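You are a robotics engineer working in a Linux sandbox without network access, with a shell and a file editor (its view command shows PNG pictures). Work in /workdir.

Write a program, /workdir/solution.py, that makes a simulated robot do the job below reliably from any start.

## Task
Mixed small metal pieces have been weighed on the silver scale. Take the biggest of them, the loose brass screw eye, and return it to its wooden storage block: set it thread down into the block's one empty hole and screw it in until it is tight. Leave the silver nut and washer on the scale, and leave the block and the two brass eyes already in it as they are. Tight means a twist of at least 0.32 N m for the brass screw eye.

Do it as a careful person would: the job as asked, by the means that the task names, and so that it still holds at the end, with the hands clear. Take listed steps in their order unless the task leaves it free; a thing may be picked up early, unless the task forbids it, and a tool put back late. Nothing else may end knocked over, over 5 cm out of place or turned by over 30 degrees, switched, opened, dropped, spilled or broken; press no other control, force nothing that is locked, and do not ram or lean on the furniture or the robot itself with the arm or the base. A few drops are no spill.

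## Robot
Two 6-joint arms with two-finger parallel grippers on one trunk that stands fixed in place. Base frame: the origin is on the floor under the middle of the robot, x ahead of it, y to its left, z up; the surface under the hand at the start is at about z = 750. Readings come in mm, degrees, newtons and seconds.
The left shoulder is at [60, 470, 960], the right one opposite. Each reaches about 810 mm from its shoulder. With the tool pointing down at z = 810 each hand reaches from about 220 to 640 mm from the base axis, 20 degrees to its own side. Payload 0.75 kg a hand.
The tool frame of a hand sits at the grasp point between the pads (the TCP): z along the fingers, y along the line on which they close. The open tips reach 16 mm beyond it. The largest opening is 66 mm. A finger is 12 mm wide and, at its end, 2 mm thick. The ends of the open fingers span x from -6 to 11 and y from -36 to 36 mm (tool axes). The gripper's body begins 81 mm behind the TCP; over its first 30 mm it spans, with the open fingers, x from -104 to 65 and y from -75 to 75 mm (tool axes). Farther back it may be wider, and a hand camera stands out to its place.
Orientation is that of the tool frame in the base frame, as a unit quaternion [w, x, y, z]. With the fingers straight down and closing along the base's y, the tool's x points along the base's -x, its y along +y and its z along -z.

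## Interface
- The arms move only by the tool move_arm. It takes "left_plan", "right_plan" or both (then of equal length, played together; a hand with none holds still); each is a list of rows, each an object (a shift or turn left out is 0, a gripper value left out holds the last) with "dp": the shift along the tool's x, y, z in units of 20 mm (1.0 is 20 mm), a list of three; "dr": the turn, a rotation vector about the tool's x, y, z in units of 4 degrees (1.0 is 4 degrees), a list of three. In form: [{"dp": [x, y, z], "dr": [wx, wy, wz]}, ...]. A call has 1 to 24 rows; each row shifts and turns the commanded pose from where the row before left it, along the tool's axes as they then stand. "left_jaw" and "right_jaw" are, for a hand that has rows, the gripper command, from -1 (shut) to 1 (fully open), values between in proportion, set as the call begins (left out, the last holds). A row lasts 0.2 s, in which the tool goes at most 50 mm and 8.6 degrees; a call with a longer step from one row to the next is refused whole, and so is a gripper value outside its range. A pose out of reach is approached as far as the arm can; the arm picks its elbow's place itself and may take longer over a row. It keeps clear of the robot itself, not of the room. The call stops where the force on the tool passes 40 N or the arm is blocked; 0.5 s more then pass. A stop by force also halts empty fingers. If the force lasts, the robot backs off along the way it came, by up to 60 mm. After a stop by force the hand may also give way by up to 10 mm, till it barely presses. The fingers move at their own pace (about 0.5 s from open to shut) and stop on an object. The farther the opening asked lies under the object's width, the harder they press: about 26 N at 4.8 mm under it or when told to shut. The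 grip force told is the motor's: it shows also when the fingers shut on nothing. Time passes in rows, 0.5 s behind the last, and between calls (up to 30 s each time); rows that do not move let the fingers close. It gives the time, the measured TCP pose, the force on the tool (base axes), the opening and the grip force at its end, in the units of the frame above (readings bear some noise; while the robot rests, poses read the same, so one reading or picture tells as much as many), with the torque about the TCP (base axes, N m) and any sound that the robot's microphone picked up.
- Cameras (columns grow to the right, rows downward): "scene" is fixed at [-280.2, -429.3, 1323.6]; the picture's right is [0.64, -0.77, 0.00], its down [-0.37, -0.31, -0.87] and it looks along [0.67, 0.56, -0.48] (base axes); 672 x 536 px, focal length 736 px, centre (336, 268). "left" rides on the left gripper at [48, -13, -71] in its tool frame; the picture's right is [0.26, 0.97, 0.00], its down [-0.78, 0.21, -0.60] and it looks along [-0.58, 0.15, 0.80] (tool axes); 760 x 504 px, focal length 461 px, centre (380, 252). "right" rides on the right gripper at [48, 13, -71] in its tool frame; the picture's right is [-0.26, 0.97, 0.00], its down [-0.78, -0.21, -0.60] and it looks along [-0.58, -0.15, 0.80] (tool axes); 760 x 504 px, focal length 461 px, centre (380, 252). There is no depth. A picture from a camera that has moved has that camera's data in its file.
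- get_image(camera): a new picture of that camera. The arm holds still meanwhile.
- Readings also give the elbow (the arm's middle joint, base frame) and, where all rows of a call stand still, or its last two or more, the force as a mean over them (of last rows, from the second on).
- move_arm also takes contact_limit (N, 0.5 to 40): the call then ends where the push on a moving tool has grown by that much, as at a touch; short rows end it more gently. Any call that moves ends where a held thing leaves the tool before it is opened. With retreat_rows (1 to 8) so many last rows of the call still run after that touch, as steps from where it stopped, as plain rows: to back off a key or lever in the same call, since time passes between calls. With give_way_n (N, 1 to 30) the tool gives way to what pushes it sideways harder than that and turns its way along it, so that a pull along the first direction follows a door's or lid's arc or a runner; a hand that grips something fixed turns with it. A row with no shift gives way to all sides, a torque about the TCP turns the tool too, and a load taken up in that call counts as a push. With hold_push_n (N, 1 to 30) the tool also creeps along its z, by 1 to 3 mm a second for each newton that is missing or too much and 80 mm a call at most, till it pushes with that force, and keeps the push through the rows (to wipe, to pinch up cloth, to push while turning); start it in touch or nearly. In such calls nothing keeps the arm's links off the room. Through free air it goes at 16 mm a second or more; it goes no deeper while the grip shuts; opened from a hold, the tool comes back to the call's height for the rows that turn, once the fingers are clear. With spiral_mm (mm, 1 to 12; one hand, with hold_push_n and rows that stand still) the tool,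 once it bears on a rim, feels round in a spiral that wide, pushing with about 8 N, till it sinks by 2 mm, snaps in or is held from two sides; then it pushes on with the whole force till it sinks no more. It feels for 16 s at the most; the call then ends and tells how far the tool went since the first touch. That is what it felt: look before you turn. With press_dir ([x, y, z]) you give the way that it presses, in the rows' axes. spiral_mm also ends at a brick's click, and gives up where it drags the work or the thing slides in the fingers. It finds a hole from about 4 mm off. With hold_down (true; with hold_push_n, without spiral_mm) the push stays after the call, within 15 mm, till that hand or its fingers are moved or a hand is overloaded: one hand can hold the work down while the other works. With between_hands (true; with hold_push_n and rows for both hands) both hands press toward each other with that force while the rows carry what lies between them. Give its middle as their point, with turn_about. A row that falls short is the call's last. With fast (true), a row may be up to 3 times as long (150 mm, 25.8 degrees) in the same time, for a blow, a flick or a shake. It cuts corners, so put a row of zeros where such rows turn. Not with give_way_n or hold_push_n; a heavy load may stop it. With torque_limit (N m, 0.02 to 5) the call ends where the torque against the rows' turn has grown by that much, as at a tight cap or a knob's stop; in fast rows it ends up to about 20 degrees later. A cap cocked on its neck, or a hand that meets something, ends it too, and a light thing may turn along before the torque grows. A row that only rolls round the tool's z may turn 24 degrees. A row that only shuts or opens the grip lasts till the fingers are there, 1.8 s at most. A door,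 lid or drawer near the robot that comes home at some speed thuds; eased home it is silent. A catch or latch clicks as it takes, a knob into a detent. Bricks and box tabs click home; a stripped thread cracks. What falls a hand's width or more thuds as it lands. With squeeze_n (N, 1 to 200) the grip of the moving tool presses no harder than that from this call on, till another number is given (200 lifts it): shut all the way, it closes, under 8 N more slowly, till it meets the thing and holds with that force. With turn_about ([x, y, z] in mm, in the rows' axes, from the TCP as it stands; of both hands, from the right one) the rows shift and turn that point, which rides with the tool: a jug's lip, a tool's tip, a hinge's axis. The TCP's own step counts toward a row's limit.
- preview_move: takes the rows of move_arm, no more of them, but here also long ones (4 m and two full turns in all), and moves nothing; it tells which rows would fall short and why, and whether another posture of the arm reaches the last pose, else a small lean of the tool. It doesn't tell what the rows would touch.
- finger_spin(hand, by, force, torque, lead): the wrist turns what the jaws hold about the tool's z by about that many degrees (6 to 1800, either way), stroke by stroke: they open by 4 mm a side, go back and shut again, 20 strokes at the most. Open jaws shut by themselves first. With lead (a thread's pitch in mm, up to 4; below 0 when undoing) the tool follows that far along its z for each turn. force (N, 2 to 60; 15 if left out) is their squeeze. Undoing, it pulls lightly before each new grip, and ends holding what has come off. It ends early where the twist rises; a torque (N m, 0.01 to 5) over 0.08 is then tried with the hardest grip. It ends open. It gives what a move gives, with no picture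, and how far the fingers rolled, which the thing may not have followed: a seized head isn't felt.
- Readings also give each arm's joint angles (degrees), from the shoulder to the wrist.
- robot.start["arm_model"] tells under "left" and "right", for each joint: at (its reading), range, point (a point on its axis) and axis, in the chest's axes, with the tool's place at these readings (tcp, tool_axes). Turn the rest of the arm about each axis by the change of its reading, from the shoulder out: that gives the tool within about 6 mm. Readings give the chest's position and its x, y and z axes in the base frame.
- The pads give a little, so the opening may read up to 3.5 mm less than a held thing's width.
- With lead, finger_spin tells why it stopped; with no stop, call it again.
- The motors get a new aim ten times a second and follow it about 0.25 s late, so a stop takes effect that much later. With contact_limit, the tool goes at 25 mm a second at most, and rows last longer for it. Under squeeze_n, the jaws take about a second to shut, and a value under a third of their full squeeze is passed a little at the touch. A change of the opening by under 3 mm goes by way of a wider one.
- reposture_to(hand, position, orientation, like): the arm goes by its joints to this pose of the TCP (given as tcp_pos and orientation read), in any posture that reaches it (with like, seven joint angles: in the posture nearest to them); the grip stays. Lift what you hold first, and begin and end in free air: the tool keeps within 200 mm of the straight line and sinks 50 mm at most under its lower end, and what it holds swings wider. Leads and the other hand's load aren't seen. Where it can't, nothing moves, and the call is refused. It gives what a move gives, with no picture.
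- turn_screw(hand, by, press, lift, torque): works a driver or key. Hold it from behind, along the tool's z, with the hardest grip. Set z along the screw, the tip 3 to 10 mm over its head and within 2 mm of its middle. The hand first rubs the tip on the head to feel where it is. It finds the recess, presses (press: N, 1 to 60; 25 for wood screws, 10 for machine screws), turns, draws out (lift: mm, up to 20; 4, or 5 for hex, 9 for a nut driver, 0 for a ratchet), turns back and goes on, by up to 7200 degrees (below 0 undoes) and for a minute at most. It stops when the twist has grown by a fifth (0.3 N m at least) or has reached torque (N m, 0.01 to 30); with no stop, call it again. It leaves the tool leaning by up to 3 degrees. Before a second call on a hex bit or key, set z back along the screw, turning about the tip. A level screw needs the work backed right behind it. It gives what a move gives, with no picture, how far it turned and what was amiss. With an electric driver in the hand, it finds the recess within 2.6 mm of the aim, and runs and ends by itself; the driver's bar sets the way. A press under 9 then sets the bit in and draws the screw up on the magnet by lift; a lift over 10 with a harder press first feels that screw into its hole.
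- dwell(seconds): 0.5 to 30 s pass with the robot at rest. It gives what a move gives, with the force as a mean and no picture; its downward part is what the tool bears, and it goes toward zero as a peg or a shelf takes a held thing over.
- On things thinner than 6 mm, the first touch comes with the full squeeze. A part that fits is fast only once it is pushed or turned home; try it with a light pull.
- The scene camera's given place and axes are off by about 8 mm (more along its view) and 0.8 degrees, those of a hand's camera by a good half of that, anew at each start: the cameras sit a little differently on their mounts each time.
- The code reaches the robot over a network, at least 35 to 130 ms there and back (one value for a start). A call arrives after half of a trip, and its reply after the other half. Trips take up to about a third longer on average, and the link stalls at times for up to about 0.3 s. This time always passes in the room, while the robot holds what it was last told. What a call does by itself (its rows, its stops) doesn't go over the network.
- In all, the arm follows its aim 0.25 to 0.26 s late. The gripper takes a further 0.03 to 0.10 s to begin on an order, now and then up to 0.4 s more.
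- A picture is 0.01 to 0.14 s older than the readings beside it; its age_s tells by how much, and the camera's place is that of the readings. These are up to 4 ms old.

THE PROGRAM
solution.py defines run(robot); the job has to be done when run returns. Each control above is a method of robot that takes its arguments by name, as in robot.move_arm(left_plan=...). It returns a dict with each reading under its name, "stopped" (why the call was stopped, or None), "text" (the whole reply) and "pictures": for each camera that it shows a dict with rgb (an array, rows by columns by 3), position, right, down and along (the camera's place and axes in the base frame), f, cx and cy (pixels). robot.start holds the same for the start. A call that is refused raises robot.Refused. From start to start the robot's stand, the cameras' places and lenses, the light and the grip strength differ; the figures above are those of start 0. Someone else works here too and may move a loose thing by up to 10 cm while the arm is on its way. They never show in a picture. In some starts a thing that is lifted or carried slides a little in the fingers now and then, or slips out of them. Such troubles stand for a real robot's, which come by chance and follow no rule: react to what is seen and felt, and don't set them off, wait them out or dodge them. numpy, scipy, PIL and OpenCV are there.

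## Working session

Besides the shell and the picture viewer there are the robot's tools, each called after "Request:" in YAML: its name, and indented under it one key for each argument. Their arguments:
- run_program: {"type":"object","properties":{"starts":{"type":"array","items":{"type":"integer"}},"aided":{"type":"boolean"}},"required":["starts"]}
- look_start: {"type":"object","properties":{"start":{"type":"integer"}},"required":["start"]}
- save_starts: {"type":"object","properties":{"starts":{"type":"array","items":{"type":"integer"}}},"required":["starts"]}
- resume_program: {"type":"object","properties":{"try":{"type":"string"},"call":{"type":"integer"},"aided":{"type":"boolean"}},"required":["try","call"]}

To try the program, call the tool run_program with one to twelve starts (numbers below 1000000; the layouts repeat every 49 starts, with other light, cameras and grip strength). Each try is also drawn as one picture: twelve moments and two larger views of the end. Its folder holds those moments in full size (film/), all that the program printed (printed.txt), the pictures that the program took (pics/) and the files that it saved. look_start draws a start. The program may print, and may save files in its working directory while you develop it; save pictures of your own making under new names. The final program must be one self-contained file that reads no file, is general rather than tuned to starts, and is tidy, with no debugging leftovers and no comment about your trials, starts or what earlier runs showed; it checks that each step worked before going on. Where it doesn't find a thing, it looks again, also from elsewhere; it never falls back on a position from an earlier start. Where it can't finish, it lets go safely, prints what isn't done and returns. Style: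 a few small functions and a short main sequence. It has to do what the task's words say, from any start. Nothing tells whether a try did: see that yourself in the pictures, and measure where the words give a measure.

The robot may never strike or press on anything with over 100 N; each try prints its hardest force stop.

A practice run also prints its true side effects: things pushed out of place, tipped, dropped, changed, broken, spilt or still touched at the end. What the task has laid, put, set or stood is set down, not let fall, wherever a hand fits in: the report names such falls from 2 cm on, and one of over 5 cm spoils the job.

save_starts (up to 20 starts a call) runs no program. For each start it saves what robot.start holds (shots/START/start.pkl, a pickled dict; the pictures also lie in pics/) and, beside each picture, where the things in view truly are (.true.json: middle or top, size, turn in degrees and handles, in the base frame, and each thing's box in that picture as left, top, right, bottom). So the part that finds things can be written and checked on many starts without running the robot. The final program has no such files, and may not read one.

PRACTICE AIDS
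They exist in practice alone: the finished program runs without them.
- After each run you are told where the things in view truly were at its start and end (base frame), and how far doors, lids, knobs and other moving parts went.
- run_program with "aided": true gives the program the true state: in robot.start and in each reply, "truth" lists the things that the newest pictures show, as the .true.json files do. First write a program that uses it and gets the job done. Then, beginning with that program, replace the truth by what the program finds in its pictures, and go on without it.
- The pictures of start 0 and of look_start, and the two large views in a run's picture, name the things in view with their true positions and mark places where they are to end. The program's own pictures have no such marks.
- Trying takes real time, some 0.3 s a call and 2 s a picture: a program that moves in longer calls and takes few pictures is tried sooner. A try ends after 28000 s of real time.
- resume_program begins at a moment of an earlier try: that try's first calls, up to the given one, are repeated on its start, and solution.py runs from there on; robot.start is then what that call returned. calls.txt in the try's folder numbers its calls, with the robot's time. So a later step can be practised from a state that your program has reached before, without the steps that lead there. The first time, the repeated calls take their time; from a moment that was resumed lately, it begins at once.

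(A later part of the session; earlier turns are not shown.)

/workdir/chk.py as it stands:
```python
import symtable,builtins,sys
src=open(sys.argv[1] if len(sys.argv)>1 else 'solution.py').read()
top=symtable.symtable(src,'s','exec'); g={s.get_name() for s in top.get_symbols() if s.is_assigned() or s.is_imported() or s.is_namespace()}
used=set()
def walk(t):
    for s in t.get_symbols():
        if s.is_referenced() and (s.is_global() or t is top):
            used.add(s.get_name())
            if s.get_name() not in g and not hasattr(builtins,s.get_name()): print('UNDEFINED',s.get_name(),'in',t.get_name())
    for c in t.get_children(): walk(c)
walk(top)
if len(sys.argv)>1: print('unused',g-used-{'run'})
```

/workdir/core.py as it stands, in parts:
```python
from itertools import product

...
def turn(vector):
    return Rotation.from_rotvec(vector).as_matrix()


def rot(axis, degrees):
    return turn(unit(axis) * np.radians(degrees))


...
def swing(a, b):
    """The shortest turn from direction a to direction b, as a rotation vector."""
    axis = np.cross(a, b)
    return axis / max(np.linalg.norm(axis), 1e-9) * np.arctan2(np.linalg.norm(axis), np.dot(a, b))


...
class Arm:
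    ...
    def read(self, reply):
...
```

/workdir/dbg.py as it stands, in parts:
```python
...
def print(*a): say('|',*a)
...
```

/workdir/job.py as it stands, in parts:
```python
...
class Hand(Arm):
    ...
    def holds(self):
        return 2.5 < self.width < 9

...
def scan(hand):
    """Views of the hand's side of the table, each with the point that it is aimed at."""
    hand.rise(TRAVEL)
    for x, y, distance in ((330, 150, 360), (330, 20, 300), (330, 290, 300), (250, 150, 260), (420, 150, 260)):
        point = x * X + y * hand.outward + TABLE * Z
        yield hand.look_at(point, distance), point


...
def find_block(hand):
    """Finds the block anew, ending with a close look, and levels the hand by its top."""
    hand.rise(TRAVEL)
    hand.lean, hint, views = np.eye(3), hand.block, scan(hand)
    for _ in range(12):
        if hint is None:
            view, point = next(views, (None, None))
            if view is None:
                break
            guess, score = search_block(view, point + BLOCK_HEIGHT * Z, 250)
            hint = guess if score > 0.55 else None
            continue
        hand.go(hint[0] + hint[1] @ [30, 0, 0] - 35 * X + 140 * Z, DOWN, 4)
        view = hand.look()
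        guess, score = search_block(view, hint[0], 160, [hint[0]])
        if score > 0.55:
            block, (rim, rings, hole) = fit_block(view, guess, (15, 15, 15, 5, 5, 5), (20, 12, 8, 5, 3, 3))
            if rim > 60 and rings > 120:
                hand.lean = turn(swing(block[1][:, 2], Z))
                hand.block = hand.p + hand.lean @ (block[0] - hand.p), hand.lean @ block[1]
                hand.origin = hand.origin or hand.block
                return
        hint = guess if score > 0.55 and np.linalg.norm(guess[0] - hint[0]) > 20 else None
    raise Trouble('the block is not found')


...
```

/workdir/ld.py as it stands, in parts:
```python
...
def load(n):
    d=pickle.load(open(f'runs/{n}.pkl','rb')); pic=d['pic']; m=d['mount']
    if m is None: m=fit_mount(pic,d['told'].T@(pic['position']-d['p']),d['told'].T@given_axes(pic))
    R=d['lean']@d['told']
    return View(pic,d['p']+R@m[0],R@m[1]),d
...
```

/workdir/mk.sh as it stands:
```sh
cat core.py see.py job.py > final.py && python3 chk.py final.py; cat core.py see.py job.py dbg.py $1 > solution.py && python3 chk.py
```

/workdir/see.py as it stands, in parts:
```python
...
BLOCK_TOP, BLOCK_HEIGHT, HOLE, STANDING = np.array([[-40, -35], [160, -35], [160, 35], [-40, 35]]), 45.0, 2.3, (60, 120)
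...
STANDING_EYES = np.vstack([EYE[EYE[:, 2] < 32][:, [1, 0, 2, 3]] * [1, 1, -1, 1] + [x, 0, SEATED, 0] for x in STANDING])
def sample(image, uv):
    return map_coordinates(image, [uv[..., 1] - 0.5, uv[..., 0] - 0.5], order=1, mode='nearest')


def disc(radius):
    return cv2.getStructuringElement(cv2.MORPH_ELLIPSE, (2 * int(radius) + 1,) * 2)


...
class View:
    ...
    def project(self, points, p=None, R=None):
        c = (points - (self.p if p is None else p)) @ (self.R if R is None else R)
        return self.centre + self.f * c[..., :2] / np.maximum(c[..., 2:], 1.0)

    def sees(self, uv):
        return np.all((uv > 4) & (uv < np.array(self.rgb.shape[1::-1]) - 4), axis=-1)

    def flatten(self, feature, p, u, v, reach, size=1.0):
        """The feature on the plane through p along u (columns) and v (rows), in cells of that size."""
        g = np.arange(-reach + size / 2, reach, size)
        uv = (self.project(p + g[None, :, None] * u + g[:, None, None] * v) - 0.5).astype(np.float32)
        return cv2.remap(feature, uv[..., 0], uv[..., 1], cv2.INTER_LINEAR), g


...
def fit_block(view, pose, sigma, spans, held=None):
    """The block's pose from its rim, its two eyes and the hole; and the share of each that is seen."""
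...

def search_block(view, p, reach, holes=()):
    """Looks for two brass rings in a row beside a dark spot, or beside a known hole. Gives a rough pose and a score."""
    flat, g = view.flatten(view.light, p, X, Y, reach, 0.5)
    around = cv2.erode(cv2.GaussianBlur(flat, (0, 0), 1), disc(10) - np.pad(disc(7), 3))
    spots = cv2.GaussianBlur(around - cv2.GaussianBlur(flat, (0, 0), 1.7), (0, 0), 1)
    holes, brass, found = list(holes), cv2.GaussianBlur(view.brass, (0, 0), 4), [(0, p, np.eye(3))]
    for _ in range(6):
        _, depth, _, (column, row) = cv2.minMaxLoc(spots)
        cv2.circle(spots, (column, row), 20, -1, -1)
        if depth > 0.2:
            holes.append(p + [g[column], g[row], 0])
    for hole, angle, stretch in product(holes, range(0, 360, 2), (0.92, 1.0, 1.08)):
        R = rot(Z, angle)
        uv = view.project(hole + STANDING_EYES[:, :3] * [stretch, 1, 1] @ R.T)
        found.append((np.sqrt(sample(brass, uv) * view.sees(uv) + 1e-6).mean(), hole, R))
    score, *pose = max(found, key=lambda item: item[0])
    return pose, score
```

```bash
cd /workdir && cp see.py old/see_032.py && cp job.py old/job_032.py && python3 - <<'E'
s=open('see.py').read()
a=s.index('def search_block(')
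s=s[:a]+'''def search_block(view, p, reach, known=None):
    """Looks for two brass rings in a row beside a dark spot, or beside where the hole is known to be.
    Gives a rough pose and a score."""
    flat, g = view.flatten(view.light, p, X, Y, reach, 0.5)
    around = cv2.erode(cv2.GaussianBlur(flat, (0, 0), 1), disc(10) - np.pad(disc(7), 3))
    spots = cv2.GaussianBlur(around - cv2.GaussianBlur(flat, (0, 0), 1.7), (0, 0), 1)
    holes = np.empty((0, 3)) if known is None else known[0] + np.mgrid[-18:19:6, -18:19:6, 0:1].reshape(3, -1).T
    for _ in range(6):
        _, depth, _, (column, row) = cv2.minMaxLoc(spots)
        cv2.circle(spots, (column, row), 20, -1, -1)
        if depth > 0.2:
            holes = np.vstack([holes, p + [g[column], g[row], 0]])
    brass, found = cv2.GaussianBlur(view.brass, (0, 0), 4), [(0, p, np.eye(3))]
    for angle, stretch in product(range(0, 360, 2), (0.92, 1.0, 1.08)):
        R = rot(Z, angle)
        uv = view.project(holes[:, None] + STANDING_EYES[:, :3] * [stretch, 1, 1] @ R.T)
        found += zip(np.sqrt(sample(brass, uv) * view.sees(uv) + 1e-6).mean(1), holes, repeat(R))
    score, *pose = max(found, key=lambda item: item[0])
    return pose, score
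'''
open('see.py','w').write(s)
c=open('core.py').read().replace('from itertools import product','from itertools import product, repeat'); open('core.py','w').write(c)
j=open('job.py').read()
j=j.replace("hand.lean, hint, views = np.eye(3), hand.block, scan(hand)","hint, views = hand.block, scan(hand)")
j=j.replace("search_block(view, point + BLOCK_HEIGHT * Z, 250)","search_block(view, point + BLOCK_HEIGHT * Z, 250, hand.block)")
j=j.replace("search_block(view, hint[0], 160, [hint[0]])","search_block(view, hint[0], 160, hint)")
j=j.replace("""                hand.lean = turn(swing(block[1][:, 2], Z))
                hand.block = hand.p + hand.lean @ (block[0] - hand.p), hand.lean @ block[1]
""","""                level = turn(swing(block[1][:, 2], Z))
                hand.lean, hand.block = level @ hand.lean, (hand.p + level @ (block[0] - hand.p), level @ block[1])
""")
j=j.replace("return 2.5 < self.width < 9","return 1.3 < self.width < 9")
open('job.py','w').write(j)
E
cat > t2.py <<'E'
exec(open('ld.py').read())
for n in sys.argv[1:]:
    v,d=load(n); t=time.time()
    g,s=search_block(v,d['block'][0],160,d['block']); t=time.time()-t
    b,c=fit_block(v,g,(15,15,15,5,5,5),(20,12,8,5,3,3))
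    print(n,d['block'][0],g[0],g[1][:,0],round(s,2),round(t,1),b[0],b[1][:,2],c)
E
python3 t2.py 032_start17/v36 032_start17/v10 032_start17/v37; grep -h -B2 "survey (" runs/031*/dbg.txt | grep -E "^v" | head -12; grep -c . runs/031*/dbg.txt
```

```text
032_start17/v36 [ 308.16 -113.64  797.95] [ 308.16 -107.64  797.95] [-0.17 -0.98  0.  ] 0.94 1.4 [304.01 -98.03 799.5 ] [ 0.  -0.1  1. ] [np.int64(131), np.int64(274), np.int64(14)]
032_start17/v10 [ 300.46 -109.03  796.23] [ 300.46 -103.03  796.23] [-0.07 -1.    0.  ] 0.93 1.2 [300.18 -95.71 798.83] [ 0.   -0.09  1.  ] [np.int64(112), np.int64(132), np.int64(24)]
032_start17/v37 [ 308.16 -113.64  797.95] [308.16 -95.64 797.95] [-0.03 -1.    0.  ] 0.96 0.8 [311.67 -88.27 799.45] [-0.   -0.11  0.99] [np.int64(186), np.int64(293), np.int64(11)]
v35 r [ 269. -193.  931.] w 66.0 m 0.21 B[303,-227,772]y-93.0t0 E[307,-167,804]y23.0t0
v36 r [270. -94. 934.] w 66.1 m 0.18 B[306,-130,772]y-92.0t0 E[309,-70,804]y22.0t0
v35 r [ 271. -194.  934.] w 66.0 m 0.2 B[307,-230,772]y-93.0t0 E[310,-170,804]y23.0t0
v35 r [ 269. -143.  932.] w 65.9 m 0.2 B[304,-180,772]y-94.0t0 E[308,-120,804]y26.0t0
v35 r [ 268. -101.  930.] w 66.0 m 0.19 B[299,-125,772]y-98.0t0 E[307,-65,804]y16.0t0
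v37 r [ 266. -194.  931.] w 66.1 m 0.23 B[298,-227,772]y-99.0t0 E[308,-167,804]y-7.0t0
v40 r [ 272. -147.  933.] w 66.1 m 0.19 B[303,-176,772]y-97.0t0 E[310,-117,804]y-18.0t0
v36 r [ 268. -101.  935.] w 66.1 m 0.16 B[297,-134,772]y-99.0t0 E[306,-74,804]y16.0t0
v37 r [ 268. -203.  938.] w 65.9 m 0.2 B[301,-233,772]y-101.0t0 E[313,-174,804]y13.0t0
runs/031_start16/dbg.txt:178
runs/031_start17/dbg.txt:98
runs/031_start18/dbg.txt:182
runs/031_start19/dbg.txt:178
runs/031_start20/dbg.txt:177
runs/031_start21/dbg.txt:177
runs/031_start22/dbg.txt:184
runs/031_start23/dbg.txt:196
runs/031_start24/dbg.txt:182
runs/031_start25/dbg.txt:190
```

```bash
cd /workdir && grep -v " T \[" runs/032_start27/dbg.txt | cut -c1-170 | sed -n 20,110p
```

```text
>> hand_over
v8 r [330.  98. 885.] w 65.9 m 0.18 B[310,-230,772]y-90.0t0 E[320,136,822]y-95.0t47
    search_eye ([[324.8 120.1 839.7] z[  4  75 -66] x[100  -6  -2]], 0.94)
v9 r [324. 101. 856.] w 65.9 m 0.18 B[310,-230,772]y-90.0t0 E[320,137,822]y-95.0t47
    search_eye ([[326.1 119.1 838.1] z[  4  74 -67] x[100  -8  -3]], 0.86)
      shut r 5.1 [326.1 119.7 838.3] [ 6.   9.7 -3.2]
v10 r [ 269. -196.  934.] w 5.3 m 0.18 B[310,-230,772]y-90.0t0 E[269,-201,908]y-89.0t11
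    search_block ([[ 305.8 -160.9  793.9] z[  0   0 100] x[  -3 -100    0]], 0.97)
    fit_block ([[ 305.2 -160.9  794.6] z[  0  -3 100] x[  -1 -100   -3]], (118, 212, 24))
>> start_thread
v11 r [ 293. -156.  899.] w 5.3 m 0.18 B[310,-230,772]y-90.0t0 E[297,-164,872]y15.0t12
    search_held_eye ([[ 292.5 -158.6  901.7] z[  4 -18 -98] x[ 25 -95  18]], 0.58)
    fit_block ([[ 306.3 -165.6  794. ] z[  0   0 100] x[  -1 -100    0]], (43, 0, 24))
v12 r [ 298. -171.  875.] w 5.3 m 0.18 B[310,-230,772]y-90.0t0 E[299,-174,847]y16.0t1
    search_held_eye ([[ 298.6 -168.1  869.5] z[   0   -3 -100] x[ 27 -96   3]], 0.60)
    fit_block ([[ 309.9 -166.2  795.4] z[  0   0 100] x[  -2 -100    0]], (38, 0, 24))
v13 r [ 302. -179.  884.] w 5.3 m 0.18 B[310,-230,772]y-90.0t0 E[302,-180,855]y16.0t1
    search_held_eye ([[ 302.  -177.   880.8] z[   0    0 -100] x[ 26 -97   0]], 0.63)
    fit_block ([[ 310.4 -166.2  795.7] z[  0   0 100] x[  -2 -100    0]], (38, 0, 24))
|INJECT touch_down
| Attempt 1 broke off: injected.
>> regroup
v14 r [ 276. -196.  937.] w 5.3 m 0.18 B[310,-230,772]y-90.0t0 E[276,-201,911]y-89.0t11
    search_block ([[ 305.1 -161.   795.7] z[  0   0 100] x[  -3 -100    0]], 0.95)
    fit_block ([[ 305.3 -160.9  794.6] z[  0  -3 100] x[  -1 -100   -3]], (120, 255, 24))
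>> start_thread
v15 r [ 294. -157.  897.] w 2.6 m 0.18 B[310,-230,772]y-90.0t0 E[299,-172,865]y16.0t19
    search_held_eye ([[ 294.9 -159.1  885.4] z[  6 -34 -94] x[ 26 -90  35]], 0.61)
    fit_block ([[ 307.2 -165.8  793.9] z[  0   0 100] x[  -1 -100    0]], (42, 0, 17))
v16 r [ 298. -178.  888.] w 2.6 m 0.18 B[310,-230,772]y-90.0t0 E[297,-180,852]y16.0t2
    search_held_eye ([[ 299.  -175.8  876.5] z[  -1   -1 -100] x[ 26 -96   0]], 0.60)
    fit_block ([[ 312.9 -167.5  796.2] z[  0   0 100] x[  -3 -100    0]], (40, 0, 24))
|INJECT touch_down
| Attempt 2 broke off: injected.
>> regroup
v17 r [ 276. -197.  936.] w 2.6 m 0.18 B[310,-230,772]y-90.0t0 E[269,-203,905]y-90.0t18
    search_block ([[ 312.9 -167.5  796.2] z[  0   0 100] x[-10 -99   0]], 0.97)
    fit_block ([[ 305.5 -160.7  794.7] z[  1  -3 100] x[  -1 -100   -3]], (121, 214, 24))
>> start_thread
v18 r [ 296. -156.  898.] w 2.6 m 0.18 B[310,-230,772]y-90.0t0 E[301,-171,866]y16.0t19
    search_held_eye ([[ 297.1 -157.9  886.3] z[  6 -34 -94] x[ 26 -90  34]], 0.60)
    fit_block ([[ 307.6 -165.7  793.7] z[  0   0 100] x[  -1 -100    0]], (42, 0, 11))
v19 r [ 299. -178.  887.] w 2.6 m 0.18 B[310,-230,772]y-90.0t0 E[298,-180,851]y16.0t2
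    search_held_eye ([[ 299.5 -176.1  875.9] z[   0   -1 -100] x[ 26 -97   1]], 0.63)
    fit_block ([[ 312.8 -167.4  796.6] z[  0   0 100] x[  -3 -100    0]], (40, 0, 24))
|INJECT touch_down
| Attempt 3 broke off: injected.
>> regroup
>> put_down
v20 r [ 276. -199.  937.] w 65.3 m 0.18 B[310,-230,772]y-90.0t0 E[320,-74,753]y156.0t90
    search_block ([[ 312.8 -167.4  796.6] z[  0   0 100] x[-10 -99   0]], 0.94)
    fit_block ([[ 305.6 -160.5  794.7] z[  1  -3 100] x[  -1 -100   -3]], (125, 261, 24))
v21 r [ 276. -199.  937.] w 65.3 m 0.18 B[310,-230,772]y-90.0t0 E[320,-74,753]y156.0t90
    ring ([[ 306.3 -165.   828.8] z[   0    0 -100] x[98 21  0]], 0.10)
    survey None
v22 l [ 364.  126. 1029.] w 65.9 m 0.25 B[310,-230,772]y-90.0t0 E[320,-74,753]y156.0t90
    search_eye ([[452.2 299.  760.6] z[  -2 -100   -2] x[100  -2   0]], 0.49)
    search_eye ([[443.2 283.  789.7] z[  -2 -100    4] x[100  -2   1]], 0.50)
v23 l [347.  51. 968.] w 65.9 m 0.25 B[310,-230,772]y-90.0t0 E[320,-74,753]y156.0t90
    search_eye ([[201.7  28.4 760.9] z[100  -4   1] x[  4 100   1]], 0.34)
    search_eye ([[221.3  28.6 794.1] z[100  -2   1] x[  2 100   1]], 0.30)
v24 l [361. 273. 972.] w 65.9 m 0.25 B[310,-230,772]y-90.0t0 E[320,-74,753]y156.0t90
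    search_eye ([[508.9 147.1 758.8] z[96 29  1] x[-29  95   5]], 0.35)
    search_eye ([[493.2 160.7 791.1] z[99 14  0] x[-14  98  10]], 0.32)
v25 l [278. 136. 933.] w 65.9 m 0.25 B[310,-230,772]y-90.0t0 E[320,-74,753]y156.0t90
    search_eye ([[461.2 140.4 754.6] z[-16 -99   1] x[ 98 -16  -9]], 0.39)
    search_eye ([[433.7  59.8 793. ] z[13 99 -3] x[-99  13   0]], 0.32)
v26 l [447. 133. 931.] w 65.9 m 0.25 B[310,-230,772]y-90.0t0 E[320,-74,753]y156.0t90
    search_eye ([[472.9 235.4 757.6] z[ 99 -12  -1] x[12 99 -2]], 0.35)
    search_eye ([[469.5 221.7 793.1] z[ 99 -17   0] x[17 98 -2]], 0.30)
v27 r [ 367. -129. 1030.] w 65.3 m 0.18 B[310,-230,772]y-90.0t0 E[320,-74,753]y156.0t90
    search_eye ([[294.8 -77.1 756.9] z[93 36  2] x[-35  93  -6]], 0.88)
>> pick
v28 r [279. -85. 862.] w 65.3 m 0.18 B[310,-230,772]y-90.0t0 E[320,-74,753]y156.0t90
    search_eye ([[293.4 -79.  752.5] z[94 35 -2] x[-35  94   2]], 0.92)
v29 r [288. -83. 812.] w 65.3 m 0.18 B[310,-230,772]y-90.0t0 E[320,-74,753]y156.0t90
    search_eye ([[295.2 -79.1 751.1] z[94 35  2] x[-35  94   1]], 0.88)
v30 r [306. -76. 785.] w 65.3 m 0.18 B[310,-230,772]y-90.0t0 E[320,-74,753]y156.0t90
    search_eye ([[295.4 -79.3 751.3] z[94 35  3] x[-35  94   0]], 0.87)
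      shut r 4.9 [331.3 -66.4 767.4] [-6.2 -8.6  1.1]
>> put_down
v31 l [ 364.  126. 1030.] w 65.9 m 0.25 B[310,-230,772]y-90.0t0 E[299,-55,753]y176.0t90
    search_eye ([[450.3 212.6 759.5] z[  2 100   2] x[-100    2    0]], 0.38)
    search_eye ([[443.4 283.8 789.5] z[  -3 -100    6] x[100  -3   1]], 0.50)
v32 l [469. 271. 942.] w 65.9 m 0.25 B[310,-230,772]y-90.0t0 E[299,-55,753]y176.0t90
    search_eye ([[532.4 217.1 779.3] z[100  -3   0] x[  3 100   3]], 0.47)
v33 l [350.  51. 968.] w 65.9 m 0.25 B[310,-230,772]y-90.0t0 E[299,-55,753]y176.0t90
    search_eye ([[266.8 -44.1 759.4] z[100  -5  -6] x[  6 100   2]], 0.71)
>> pick
v34 l [250. -43. 862.] w 65.9 m 0.25 B[310,-230,772]y-90.0t0 E[299,-55,753]y176.0t90
    search_eye ([[272.2 -47.3 750. ] z[100  -3  -5] x[  3 100   0]], 0.96)
```

```bash
cd /workdir && sh mk.sh
```

```text
unused set()
```

Request:
run_program:
  starts: [29,30,31,32,33,34,35,36,37,38,39,40]
  aided: true

```text
start 29: the program ran to its end; ended at 671 s after 375 calls; force stops 0; side effects: none; picture: runs/033_start29/film.png
truly, at the start (base frame, mm): test block middle [310.0, -230.0, 772.0], turned -90.0 degrees; parts scale tare button middle [244.0, 55.0, 769.0], slid to -0.0 (shut 0.0, open 2.0); brass screw eye middle [330.0, 91.0, 771.0], turned -95.0 degrees; parts scale middle [330.0, 110.0, 759.0], turned -90.0 degrees; brass screw eye middle [310.0, -290.0, 804.0], turned -90.0 degrees; washer middle [290.0, 165.0, 769.0], turned -90.0 degrees; nut middle [390.0, 150.0, 772.0], turned -90.0 degrees; brass screw eye middle [310.0, -230.0, 804.0], turned -90.0 degrees
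truly, at the end (base frame, mm): test block middle [306.0, -229.0, 772.0], turned -92.0 degrees; brass screw eye middle [304.0, -289.0, 804.0], turned -92.0 degrees; brass screw eye middle [306.0, -229.0, 804.0], turned -92.0 degrees; brass screw eye middle [308.0, -170.0, 804.0], turned 27.0 degrees; washer middle [290.0, 165.0, 769.0], turned -90.0 degrees; nut middle [390.0, 150.0, 772.0], turned -90.0 degrees; parts scale middle [330.0, 110.0, 759.0], turned -90.0 degrees; parts scale tare button middle [244.0, 55.0, 769.0], slid to -0.0 (shut 0.0, open 2.0); screw eye middle [646.0, -166.0, 793.0], turned -74.0 degrees; clamp lever middle [709.0, -182.0, 796.0], turned to -0.0 degrees (shut 0.0, open 27.0); spring clamp middle [708.0, -166.0, 796.0], turned 1.0 degrees
truly, parts that move: parts scale tare button slides from 0 (shut) to 2 (open) mm: -0 at the start, -0 to -0 on the way, -0 at the end; clamp lever turns from 0 (shut) to 27 (open) degrees: -0 at the start, -0 to -0 on the way, -0 at the end; clamp lever turns from 0 (shut) to 27 (open) degrees: -0 at the start, -0 to -0 on the way, -0 at the end; clamp lever turns from 0 (shut) to 27 (open) degrees: -0 at the start, -0 to -0 on the way, -0 at the end

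start 30: the program ran to its end; ended at 576 s after 310 calls; force stops 0; side effects: none; picture: runs/033_start30/film.png
truly, at the start (base frame, mm): test block middle [310.0, -180.0, 772.0], turned -90.0 degrees; brass screw eye middle [310.0, -180.0, 804.0], turned -90.0 degrees; brass screw eye middle [310.0, -240.0, 804.0], turned -90.0 degrees; parts scale tare button middle [244.0, 105.0, 769.0], slid to -0.0 (shut 0.0, open 2.0); brass screw eye middle [330.0, 141.0, 771.0], turned -95.0 degrees; parts scale middle [330.0, 160.0, 759.0], turned -90.0 degrees; washer middle [290.0, 215.0, 769.0], turned -90.0 degrees; nut middle [390.0, 200.0, 772.0], turned -90.0 degrees
truly, at the end (base frame, mm): test block middle [306.0, -175.0, 772.0], turned -92.0 degrees; brass screw eye middle [304.0, -235.0, 804.0], turned -92.0 degrees; brass screw eye middle [306.0, -175.0, 804.0], turned -92.0 degrees; washer middle [290.0, 215.0, 769.0], turned -90.0 degrees; nut middle [390.0, 200.0, 772.0], turned -90.0 degrees; brass screw eye middle [308.0, -115.0, 804.0], turned 17.0 degrees; parts scale middle [330.0, 160.0, 759.0], turned -90.0 degrees; parts scale tare button middle [244.0, 105.0, 769.0], slid to -0.0 (shut 0.0, open 2.0); screw eye middle [646.0, -117.0, 793.0], turned -75.0 degrees; capture button middle [525.0, -620.0, 784.0], slid to -0.0 (shut 0.0, open 2.0)
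truly, parts that move: parts scale tare button slides from 0 (shut) to 2 (open) mm: -0 at the start, -0 to -0 on the way, -0 at the end; clamp lever turns from 0 (shut) to 27 (open) degrees: -0 at the start, -0 to -0 on the way, -0 at the end; clamp lever turns from 0 (shut) to 27 (open) degrees: -0 at the start, -0 to -0 on the way, -0 at the end; clamp lever turns from 0 (shut) to 27 (open) degrees: -0 at the start, -0 to -0 on the way, -0 at the end; capture button slides from 0 (shut) to 2 (open) mm: -0 at the start, -0 to -0 on the way, -0 at the end

start 31: the program ran to its end; ended at 600 s after 328 calls; force stops 0; side effects: none; picture: runs/033_start31/film.png
truly, at the start (base frame, mm): test block middle [310.0, -230.0, 772.0], turned -90.0 degrees; parts scale tare button middle [244.0, 55.0, 769.0], slid to -0.0 (shut 0.0, open 2.0); brass screw eye middle [330.0, 91.0, 771.0], turned -95.0 degrees; parts scale middle [330.0, 110.0, 759.0], turned -90.0 degrees; brass screw eye middle [310.0, -230.0, 804.0], turned -90.0 degrees; brass screw eye middle [310.0, -290.0, 804.0], turned -90.0 degrees; washer middle [290.0, 165.0, 769.0], turned -90.0 degrees; nut middle [390.0, 150.0, 772.0], turned -90.0 degrees; spring clamp middle [647.0, -59.0, 796.0], turned 60.0 degrees; screw eye middle [646.0, -166.0, 793.0], turned -74.0 degrees; clamp lever middle [662.0, -67.0, 796.0], turned to -0.0 degrees (shut 0.0, open 27.0); clamp lever middle [709.0, -182.0, 796.0], turned to -0.0 degrees (shut 0.0, open 27.0); spring clamp middle [708.0, -166.0, 796.0], turned 1.0 degrees
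truly, at the end (base frame, mm): test block middle [306.0, -227.0, 772.0], turned -93.0 degrees; brass screw eye middle [303.0, -287.0, 804.0], turned -93.0 degrees; brass screw eye middle [306.0, -227.0, 804.0], turned -92.0 degrees; brass screw eye middle [309.0, -167.0, 804.0], turned 24.0 degrees; washer middle [290.0, 165.0, 769.0], turned -90.0 degrees; nut middle [390.0, 150.0, 772.0], turned -90.0 degrees; parts scale middle [330.0, 110.0, 759.0], turned -90.0 degrees; clamp tray middle [512.0, 310.0, 766.0], turned -90.0 degrees; parts scale tare button middle [244.0, 55.0, 769.0], slid to -0.0 (shut 0.0, open 2.0); eye tray middle [512.0, 465.0, 766.0], turned -90.0 degrees; screw eye middle [646.0, -166.0, 793.0], turned -74.0 degrees; spring clamp middle [647.0, -59.0, 796.0], turned 60.0 degrees; clamp lever middle [709.0, -182.0, 796.0], turned to -0.0 degrees (shut 0.0, open 27.0); spring clamp middle [708.0, -166.0, 796.0], turned 1.0 degrees; clamp lever middle [662.0, -67.0, 796.0], turned to -0.0 degrees (shut 0.0, open 27.0)
truly, parts that move: parts scale tare button slides from 0 (shut) to 2 (open) mm: -0 at the start, -0 to -0 on the way, -0 at the end; clamp lever turns from 0 (shut) to 27 (open) degrees: -0 at the start, -0 to -0 on the way, -0 at the end; clamp lever turns from 0 (shut) to 27 (open) degrees: -0 at the start, -0 to -0 on the way, -0 at the end; clamp lever turns from 0 (shut) to 27 (open) degrees: -0 at the start, -0 to -0 on the way, -0 at the end

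start 32: the program ran to its end; ended at 594 s after 335 calls; force stops 0; side effects: none; picture: runs/033_start32/film.png
truly, at the start (base frame, mm): test block middle [310.0, -180.0, 772.0], turned -90.0 degrees; brass screw eye middle [330.0, 141.0, 771.0], turned -95.0 degrees; parts scale middle [330.0, 160.0, 759.0], turned -90.0 degrees; parts scale tare button middle [244.0, 105.0, 769.0], slid to -0.0 (shut 0.0, open 2.0); nut middle [390.0, 200.0, 772.0], turned -90.0 degrees; brass screw eye middle [310.0, -240.0, 804.0], turned -90.0 degrees; washer middle [290.0, 215.0, 769.0], turned -90.0 degrees; brass screw eye middle [310.0, -180.0, 804.0], turned -90.0 degrees; spring clamp middle [647.0, -10.0, 796.0], turned 60.0 degrees; clamp lever middle [662.0, -17.0, 796.0], turned to -0.0 degrees (shut 0.0, open 27.0); screw eye middle [646.0, -117.0, 793.0], turned -75.0 degrees; clamp tray middle [512.0, 360.0, 766.0], turned -90.0 degrees; foam pad middle [685.0, -42.0, 770.0]
truly, at the end (base frame, mm): test block middle [305.0, -184.0, 772.0], turned -93.0 degrees; brass screw eye middle [302.0, -243.0, 804.0], turned -93.0 degrees; brass screw eye middle [305.0, -184.0, 804.0], turned -93.0 degrees; washer middle [290.0, 215.0, 769.0], turned -90.0 degrees; nut middle [390.0, 200.0, 772.0], turned -90.0 degrees; brass screw eye middle [308.0, -124.0, 804.0], turned -30.0 degrees; parts scale middle [330.0, 160.0, 759.0], turned -90.0 degrees; parts scale tare button middle [244.0, 105.0, 769.0], slid to -0.0 (shut 0.0, open 2.0); clamp tray middle [512.0, 360.0, 766.0], turned -90.0 degrees; eye tray middle [512.0, 515.0, 766.0], turned -90.0 degrees; screw eye middle [646.0, -117.0, 793.0], turned -75.0 degrees; clamp lever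 middle [709.0, -132.0, 796.0], turned to -0.0 degrees (shut 0.0, open 27.0)
truly, parts that move: parts scale tare button slides from 0 (shut) to 2 (open) mm: -0 at the start, -0 to -0 on the way, -0 at the end; clamp lever turns from 0 (shut) to 27 (open) degrees: -0 at the start, -0 to -0 on the way, -0 at the end; clamp lever turns from 0 (shut) to 27 (open) degrees: -0 at the start, -0 to -0 on the way, -0 at the end; clamp lever turns from 0 (shut) to 27 (open) degrees: -0 at the start, -0 to -0 on the way, -0 at the end

start 33: the program ran to its end; ended at 565 s after 314 calls; force stops 0; side effects: none; picture: runs/033_start33/film.png
truly, at the start (base frame, mm): test block middle [310.0, -230.0, 772.0], turned -90.0 degrees; parts scale tare button middle [244.0, 55.0, 769.0], slid to -0.0 (shut 0.0, open 2.0); brass screw eye middle [330.0, 91.0, 771.0], turned -95.0 degrees; brass screw eye middle [310.0, -290.0, 804.0], turned -90.0 degrees; parts scale middle [330.0, 110.0, 759.0], turned -90.0 degrees; washer middle [290.0, 165.0, 769.0], turned -90.0 degrees; brass screw eye middle [310.0, -230.0, 804.0], turned -90.0 degrees; nut middle [390.0, 150.0, 772.0], turned -90.0 degrees; capture button middle [525.0, -670.0, 784.0], slid to -0.0 (shut 0.0, open 2.0); screw eye middle [646.0, -167.0, 793.0], turned -75.0 degrees; spring clamp middle [647.0, -60.0, 796.0], turned 60.0 degrees; clamp lever middle [662.0, -67.0, 796.0], turned to -0.0 degrees (shut 0.0, open 27.0); peg stand middle [743.0, -404.0, 792.0], turned -76.0 degrees; clamp lever middle [709.0, -182.0, 796.0], turned to -0.0 degrees (shut 0.0, open 27.0); spring clamp middle [708.0, -166.0, 796.0], turned 1.0 degrees
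truly, at the end (base frame, mm): test block middle [308.0, -233.0, 772.0], turned -92.0 degrees; brass screw eye middle [306.0, -293.0, 804.0], turned -92.0 degrees; brass screw eye middle [308.0, -233.0, 804.0], turned -92.0 degrees; brass screw eye middle [310.0, -173.0, 804.0], turned 26.0 degrees; washer middle [290.0, 165.0, 769.0], turned -90.0 degrees; nut middle [390.0, 150.0, 772.0], turned -90.0 degrees; parts scale middle [330.0, 110.0, 759.0], turned -90.0 degrees; parts scale tare button middle [244.0, 55.0, 769.0], slid to -0.0 (shut 0.0, open 2.0); screw eye middle [646.0, -167.0, 793.0], turned -75.0 degrees; clamp lever middle [709.0, -182.0, 796.0], turned to -0.0 degrees (shut 0.0, open 27.0); spring clamp middle [708.0, -166.0, 796.0], turned 1.0 degrees; clamp lever middle [662.0, -67.0, 796.0], turned to -0.0 degrees (shut 0.0, open 27.0)
truly, parts that move: parts scale tare button slides from 0 (shut) to 2 (open) mm: -0 at the start, -0 to -0 on the way, -0 at the end; capture button slides from 0 (shut) to 2 (open) mm: -0 at the start, -0 to -0 on the way, -0 at the end; clamp lever turns from 0 (shut) to 27 (open) degrees: -0 at the start, -0 to -0 on the way, -0 at the end; clamp lever turns from 0 (shut) to 27 (open) degrees: -0 at the start, -0 to -0 on the way, -0 at the end; clamp lever turns from 0 (shut) to 27 (open) degrees: -0 at the start, -0 to -0 on the way, -0 at the end

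start 34: the program ran to its end; ended at 592 s after 317 calls; force stops 0; side effects: none; picture: runs/033_start34/film.png
truly, at the start (base frame, mm): test block middle [310.0, -180.0, 772.0], turned -90.0 degrees; brass screw eye middle [330.0, 141.0, 771.0], turned -95.0 degrees; parts scale middle [330.0, 160.0, 759.0], turned -90.0 degrees; parts scale tare button middle [244.0, 105.0, 769.0], slid to -0.0 (shut 0.0, open 2.0); nut middle [390.0, 200.0, 772.0], turned -90.0 degrees; washer middle [290.0, 215.0, 769.0], turned -90.0 degrees; brass screw eye middle [310.0, -240.0, 804.0], turned -90.0 degrees; brass screw eye middle [310.0, -180.0, 804.0], turned -90.0 degrees; spring clamp middle [647.0, -10.0, 796.0], turned 60.0 degrees; clamp lever middle [662.0, -17.0, 796.0], turned to -0.0 degrees (shut 0.0, open 27.0); clamp tray middle [512.0, 360.0, 766.0], turned -90.0 degrees; screw eye middle [646.0, -117.0, 793.0], turned -75.0 degrees; foam pad middle [685.0, -42.0, 770.0]
truly, at the end (base frame, mm): test block middle [301.0, -180.0, 772.0], turned -94.0 degrees; brass screw eye middle [296.0, -240.0, 804.0], turned -94.0 degrees; brass screw eye middle [301.0, -180.0, 804.0], turned -94.0 degrees; washer middle [290.0, 215.0, 769.0], turned -90.0 degrees; nut middle [390.0, 200.0, 772.0], turned -90.0 degrees; brass screw eye middle [306.0, -121.0, 804.0], turned 18.0 degrees; parts scale middle [330.0, 160.0, 759.0], turned -90.0 degrees; parts scale tare button middle [244.0, 105.0, 769.0], slid to -0.0 (shut 0.0, open 2.0); screw eye middle [646.0, -117.0, 793.0], turned -75.0 degrees; capture button middle [525.0, -620.0, 784.0], slid to -0.0 (shut 0.0, open 2.0)
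truly, parts that move: parts scale tare button slides from 0 (shut) to 2 (open) mm: -0 at the start, -0 to -0 on the way, -0 at the end; clamp lever turns from 0 (shut) to 27 (open) degrees: -0 at the start, -0 to -0 on the way, -0 at the end; clamp lever turns from 0 (shut) to 27 (open) degrees: -0 at the start, -0 to -0 on the way, -0 at the end; clamp lever turns from 0 (shut) to 27 (open) degrees: -0 at the start, -0 to -0 on the way, -0 at the end; capture button slides from 0 (shut) to 2 (open) mm: -0 at the start, -0 to -0 on the way, -0 at the end

start 35: the program ran to its end; ended at 602 s after 346 calls; force stops 0; side effects: none; picture: runs/033_start35/film.png
truly, at the start (base frame, mm): test block middle [310.0, -230.0, 772.0], turned -90.0 degrees; parts scale tare button middle [244.0, 55.0, 769.0], slid to -0.0 (shut 0.0, open 2.0); brass screw eye middle [330.0, 91.0, 771.0], turned -95.0 degrees; parts scale middle [330.0, 110.0, 759.0], turned -90.0 degrees; brass screw eye middle [310.0, -230.0, 804.0], turned -90.0 degrees; washer middle [290.0, 165.0, 769.0], turned -90.0 degrees; nut middle [390.0, 150.0, 772.0], turned -90.0 degrees; brass screw eye middle [310.0, -290.0, 804.0], turned -90.0 degrees; spring clamp middle [647.0, -59.0, 796.0], turned 60.0 degrees; clamp lever middle [662.0, -67.0, 796.0], turned to -0.0 degrees (shut 0.0, open 27.0); screw eye middle [646.0, -166.0, 793.0], turned -74.0 degrees
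truly, at the end (base frame, mm): test block middle [297.0, -224.0, 772.0], turned -98.0 degrees; brass screw eye middle [290.0, -283.0, 804.0], turned -98.0 degrees; brass screw eye middle [297.0, -224.0, 804.0], turned -98.0 degrees; brass screw eye middle [305.0, -164.0, 804.0], turned -11.0 degrees; washer middle [290.0, 165.0, 769.0], turned -90.0 degrees; nut middle [390.0, 150.0, 772.0], turned -90.0 degrees; parts scale middle [330.0, 110.0, 759.0], turned -90.0 degrees; clamp tray middle [512.0, 310.0, 766.0], turned -90.0 degrees; parts scale tare button middle [244.0, 55.0, 769.0], slid to -0.0 (shut 0.0, open 2.0); screw eye middle [646.0, -166.0, 793.0], turned -74.0 degrees; clamp lever middle [709.0, -182.0, 796.0], turned to -0.0 degrees (shut 0.0, open 27.0); spring clamp middle [708.0, -166.0, 796.0], turned 1.0 degrees
truly, parts that move: parts scale tare button slides from 0 (shut) to 2 (open) mm: -0 at the start, -0 to -0 on the way, -0 at the end; clamp lever turns from 0 (shut) to 27 (open) degrees: -0 at the start, -0 to -0 on the way, -0 at the end; clamp lever turns from 0 (shut) to 27 (open) degrees: -0 at the start, -0 to -0 on the way, -0 at the end; clamp lever turns from 0 (shut) to 27 (open) degrees: -0 at the start, -0 to -0 on the way, -0 at the end

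start 36: the program ran to its end; ended at 588 s after 315 calls; force stops 0; side effects: none; picture: runs/033_start36/film.png
truly, at the start (base frame, mm): test block middle [310.0, -180.0, 772.0], turned -90.0 degrees; parts scale tare button middle [244.0, 105.0, 769.0], slid to -0.0 (shut 0.0, open 2.0); brass screw eye middle [330.0, 141.0, 771.0], turned -95.0 degrees; brass screw eye middle [310.0, -240.0, 804.0], turned -90.0 degrees; parts scale middle [330.0, 160.0, 759.0], turned -90.0 degrees; brass screw eye middle [310.0, -180.0, 804.0], turned -90.0 degrees; washer middle [290.0, 215.0, 769.0], turned -90.0 degrees; nut middle [390.0, 200.0, 772.0], turned -90.0 degrees
truly, at the end (base frame, mm): test block middle [298.0, -181.0, 772.0], turned -100.0 degrees; brass screw eye middle [287.0, -240.0, 804.0], turned -100.0 degrees; brass screw eye middle [298.0, -181.0, 804.0], turned -100.0 degrees; washer middle [290.0, 215.0, 769.0], turned -90.0 degrees; nut middle [390.0, 200.0, 772.0], turned -90.0 degrees; brass screw eye middle [308.0, -122.0, 804.0], turned 20.0 degrees; parts scale middle [330.0, 160.0, 759.0], turned -90.0 degrees; parts scale tare button middle [244.0, 105.0, 769.0], slid to -0.0 (shut 0.0, open 2.0); screw eye middle [646.0, -117.0, 793.0], turned -75.0 degrees; capture button middle [525.0, -620.0, 784.0], slid to -0.0 (shut 0.0, open 2.0)
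truly, parts that move: parts scale tare button slides from 0 (shut) to 2 (open) mm: -0 at the start, -0 to -0 on the way, -0 at the end; clamp lever turns from 0 (shut) to 27 (open) degrees: -0 at the start, -0 to -0 on the way, -0 at the end; clamp lever turns from 0 (shut) to 27 (open) degrees: -0 at the start, -0 to -0 on the way, -0 at the end; clamp lever turns from 0 (shut) to 27 (open) degrees: -0 at the start, -0 to -0 on the way, -0 at the end; capture button slides from 0 (shut) to 2 (open) mm: -0 at the start, -0 to -0 on the way, -0 at the end

start 37: the program ran to its end; ended at 637 s after 354 calls; force stops 0; side effects: none; picture: runs/033_start37/film.png
truly, at the start (base frame, mm): test block middle [310.0, -230.0, 772.0], turned -90.0 degrees; parts scale tare button middle [244.0, 55.0, 769.0], slid to -0.0 (shut 0.0, open 2.0); brass screw eye middle [330.0, 91.0, 771.0], turned -95.0 degrees; parts scale middle [330.0, 110.0, 759.0], turned -90.0 degrees; washer middle [290.0, 165.0, 769.0], turned -90.0 degrees; brass screw eye middle [310.0, -230.0, 804.0], turned -90.0 degrees; brass screw eye middle [310.0, -290.0, 804.0], turned -90.0 degrees; nut middle [390.0, 150.0, 772.0], turned -90.0 degrees; spring clamp middle [647.0, -60.0, 796.0], turned 60.0 degrees; screw eye middle [646.0, -167.0, 793.0], turned -75.0 degrees; capture button middle [525.0, -670.0, 784.0], slid to -0.0 (shut 0.0, open 2.0); clamp lever middle [662.0, -67.0, 796.0], turned to -0.0 degrees (shut 0.0, open 27.0); clamp lever middle [709.0, -182.0, 796.0], turned to -0.0 degrees (shut 0.0, open 27.0); peg stand middle [743.0, -404.0, 792.0], turned -76.0 degrees; spring clamp middle [708.0, -166.0, 796.0], turned 1.0 degrees
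truly, at the end (base frame, mm): test block middle [305.0, -229.0, 772.0], turned -91.0 degrees; brass screw eye middle [304.0, -289.0, 804.0], turned -91.0 degrees; brass screw eye middle [305.0, -229.0, 804.0], turned -91.0 degrees; brass screw eye middle [307.0, -169.0, 804.0], turned 15.0 degrees; washer middle [290.0, 165.0, 769.0], turned -90.0 degrees; nut middle [390.0, 150.0, 772.0], turned -90.0 degrees; parts scale middle [330.0, 110.0, 759.0], turned -90.0 degrees; parts scale tare button middle [244.0, 55.0, 769.0], slid to -0.0 (shut 0.0, open 2.0); screw eye middle [646.0, -167.0, 793.0], turned -75.0 degrees; clamp lever middle [709.0, -182.0, 796.0], turned to -0.0 degrees (shut 0.0, open 27.0); spring clamp middle [708.0, -166.0, 796.0], turned 1.0 degrees
truly, parts that move: parts scale tare button slides from 0 (shut) to 2 (open) mm: -0 at the start, -0 to -0 on the way, -0 at the end; capture button slides from 0 (shut) to 2 (open) mm: -0 at the start, -0 to -0 on the way, -0 at the end; clamp lever turns from 0 (shut) to 27 (open) degrees: -0 at the start, -0 to -0 on the way, -0 at the end; clamp lever turns from 0 (shut) to 27 (open) degrees: -0 at the start, -0 to -0 on the way, -0 at the end; clamp lever turns from 0 (shut) to 27 (open) degrees: -0 at the start, -0 to -0 on the way, -0 at the end

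start 38: the program ran to its end; ended at 568 s after 316 calls; force stops 0; side effects: none; picture: runs/033_start38/film.png
truly, at the start (base frame, mm): test block middle [310.0, -180.0, 772.0], turned -90.0 degrees; brass screw eye middle [310.0, -240.0, 804.0], turned -90.0 degrees; brass screw eye middle [310.0, -180.0, 804.0], turned -90.0 degrees; parts scale tare button middle [244.0, 105.0, 769.0], slid to -0.0 (shut 0.0, open 2.0); brass screw eye middle [330.0, 141.0, 771.0], turned -95.0 degrees; parts scale middle [330.0, 160.0, 759.0], turned -90.0 degrees; washer middle [290.0, 215.0, 769.0], turned -90.0 degrees; nut middle [390.0, 200.0, 772.0], turned -90.0 degrees; screw eye middle [646.0, -117.0, 793.0], turned -75.0 degrees; spring clamp middle [647.0, -10.0, 796.0], turned 60.0 degrees; clamp lever middle [709.0, -132.0, 796.0], turned to -0.0 degrees (shut 0.0, open 27.0); spring clamp middle [708.0, -116.0, 796.0], turned 1.0 degrees; clamp lever middle [662.0, -17.0, 796.0], turned to -0.0 degrees (shut 0.0, open 27.0)
truly, at the end (base frame, mm): test block middle [303.0, -179.0, 772.0], turned -95.0 degrees; brass screw eye middle [298.0, -238.0, 804.0], turned -95.0 degrees; brass screw eye middle [303.0, -179.0, 804.0], turned -95.0 degrees; washer middle [290.0, 215.0, 769.0], turned -90.0 degrees; nut middle [390.0, 200.0, 772.0], turned -90.0 degrees; brass screw eye middle [307.0, -119.0, 804.0], turned 23.0 degrees; parts scale middle [330.0, 160.0, 759.0], turned -90.0 degrees; parts scale tare button middle [244.0, 105.0, 769.0], slid to -0.0 (shut 0.0, open 2.0); screw eye middle [646.0, -117.0, 793.0], turned -75.0 degrees
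truly, parts that move: parts scale tare button slides from 0 (shut) to 2 (open) mm: -0 at the start, -0 to -0 on the way, -0 at the end; clamp lever turns from 0 (shut) to 27 (open) degrees: -0 at the start, -0 to -0 on the way, -0 at the end; clamp lever turns from 0 (shut) to 27 (open) degrees: -0 at the start, -0 to -0 on the way, -0 at the end; capture button slides from 0 (shut) to 2 (open) mm: -0 at the start, -0 to -0 on the way, -0 at the end; clamp lever turns from 0 (shut) to 27 (open) degrees: -0 at the start, -0 to -0 on the way, -0 at the end

start 39: the program ran to its end; ended at 580 s after 306 calls; force stops 0; side effects: none; picture: runs/033_start39/film.png
truly, at the start (base frame, mm): test block middle [310.0, -180.0, 772.0], turned -90.0 degrees; brass screw eye middle [330.0, 141.0, 771.0], turned -95.0 degrees; brass screw eye middle [310.0, -240.0, 804.0], turned -90.0 degrees; parts scale tare button middle [244.0, 105.0, 769.0], slid to -0.0 (shut 0.0, open 2.0); brass screw eye middle [310.0, -180.0, 804.0], turned -90.0 degrees; parts scale middle [330.0, 160.0, 759.0], turned -90.0 degrees; nut middle [390.0, 200.0, 772.0], turned -90.0 degrees; washer middle [290.0, 215.0, 769.0], turned -90.0 degrees; spring clamp middle [647.0, -10.0, 796.0], turned 60.0 degrees; clamp lever middle [662.0, -17.0, 796.0], turned to -0.0 degrees (shut 0.0, open 27.0); screw eye middle [646.0, -117.0, 793.0], turned -75.0 degrees; foam pad middle [685.0, -42.0, 770.0]; screw eye middle [725.0, -7.0, 793.0], turned -109.0 degrees; spring clamp middle [708.0, -116.0, 796.0], turned 1.0 degrees; clamp lever middle [709.0, -132.0, 796.0], turned to -0.0 degrees (shut 0.0, open 27.0)
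truly, at the end (base frame, mm): test block middle [308.0, -183.0, 772.0], turned -93.0 degrees; brass screw eye middle [304.0, -243.0, 804.0], turned -93.0 degrees; brass screw eye middle [308.0, -183.0, 804.0], turned -93.0 degrees; washer middle [290.0, 215.0, 769.0], turned -90.0 degrees; nut middle [390.0, 200.0, 772.0], turned -90.0 degrees; brass screw eye middle [311.0, -123.0, 804.0], turned 24.0 degrees; parts scale middle [330.0, 160.0, 759.0], turned -90.0 degrees; parts scale tare button middle [244.0, 105.0, 769.0], slid to -0.0 (shut 0.0, open 2.0); clamp tray middle [512.0, 360.0, 766.0], turned -90.0 degrees; eye tray middle [512.0, 515.0, 766.0], turned -90.0 degrees; screw eye middle [646.0, -117.0, 793.0], turned -75.0 degrees; clamp lever middle [709.0, -132.0, 796.0], turned to -0.0 degrees (shut 0.0, open 27.0)
truly, parts that move: parts scale tare button slides from 0 (shut) to 2 (open) mm: -0 at the start, -0 to -0 on the way, -0 at the end; clamp lever turns from 0 (shut) to 27 (open) degrees: -0 at the start, -0 to -0 on the way, -0 at the end; clamp lever turns from 0 (shut) to 27 (open) degrees: -0 at the start, -0 to -0 on the way, -0 at the end; clamp lever turns from 0 (shut) to 27 (open) degrees: -0 at the start, -0 to -0 on the way, -0 at the end

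start 40: the program ran to its end; ended at 584 s after 320 calls; force stops 0; side effects: none; picture: runs/033_start40/film.png
truly, at the start (base frame, mm): test block middle [310.0, -180.0, 772.0], turned -90.0 degrees; brass screw eye middle [330.0, 141.0, 771.0], turned -95.0 degrees; parts scale tare button middle [244.0, 105.0, 769.0], slid to -0.0 (shut 0.0, open 2.0); parts scale middle [330.0, 160.0, 759.0], turned -90.0 degrees; nut middle [390.0, 200.0, 772.0], turned -90.0 degrees; washer middle [290.0, 215.0, 769.0], turned -90.0 degrees; brass screw eye middle [310.0, -240.0, 804.0], turned -90.0 degrees; brass screw eye middle [310.0, -180.0, 804.0], turned -90.0 degrees; spring clamp middle [647.0, -9.0, 796.0], turned 60.0 degrees; clamp lever middle [662.0, -17.0, 796.0], turned to -0.0 degrees (shut 0.0, open 27.0); clamp tray middle [512.0, 360.0, 766.0], turned -90.0 degrees; foam pad middle [685.0, -42.0, 770.0]; capture button middle [525.0, -620.0, 784.0], slid to -0.0 (shut 0.0, open 2.0); screw eye middle [725.0, -6.0, 793.0], turned -109.0 degrees
truly, at the end (base frame, mm): test block middle [301.0, -175.0, 772.0], turned -91.0 degrees; brass screw eye middle [299.0, -235.0, 804.0], turned -91.0 degrees; brass screw eye middle [301.0, -175.0, 804.0], turned -91.0 degrees; washer middle [290.0, 215.0, 769.0], turned -90.0 degrees; nut middle [390.0, 200.0, 772.0], turned -90.0 degrees; brass screw eye middle [303.0, -115.0, 804.0], turned 25.0 degrees; parts scale middle [330.0, 160.0, 759.0], turned -90.0 degrees; parts scale tare button middle [244.0, 105.0, 769.0], slid to -0.0 (shut 0.0, open 2.0); screw eye middle [646.0, -116.0, 793.0], turned -74.0 degrees
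truly, parts that move: parts scale tare button slides from 0 (shut) to 2 (open) mm: -0 at the start, -0 to -0 on the way, -0 at the end; clamp lever turns from 0 (shut) to 27 (open) degrees: -0 at the start, -0 to -0 on the way, -0 at the end; capture button slides from 0 (shut) to 2 (open) mm: -0 at the start, -0 to -0 on the way, -0 at the end; clamp lever turns from 0 (shut) to 27 (open) degrees: -0 at the start, -0 to -0 on the way, -0 at the end; clamp lever turns from 0 (shut) to 27 (open) degrees: -0 at the start, -0 to -0 on the way, -0 at the end
```

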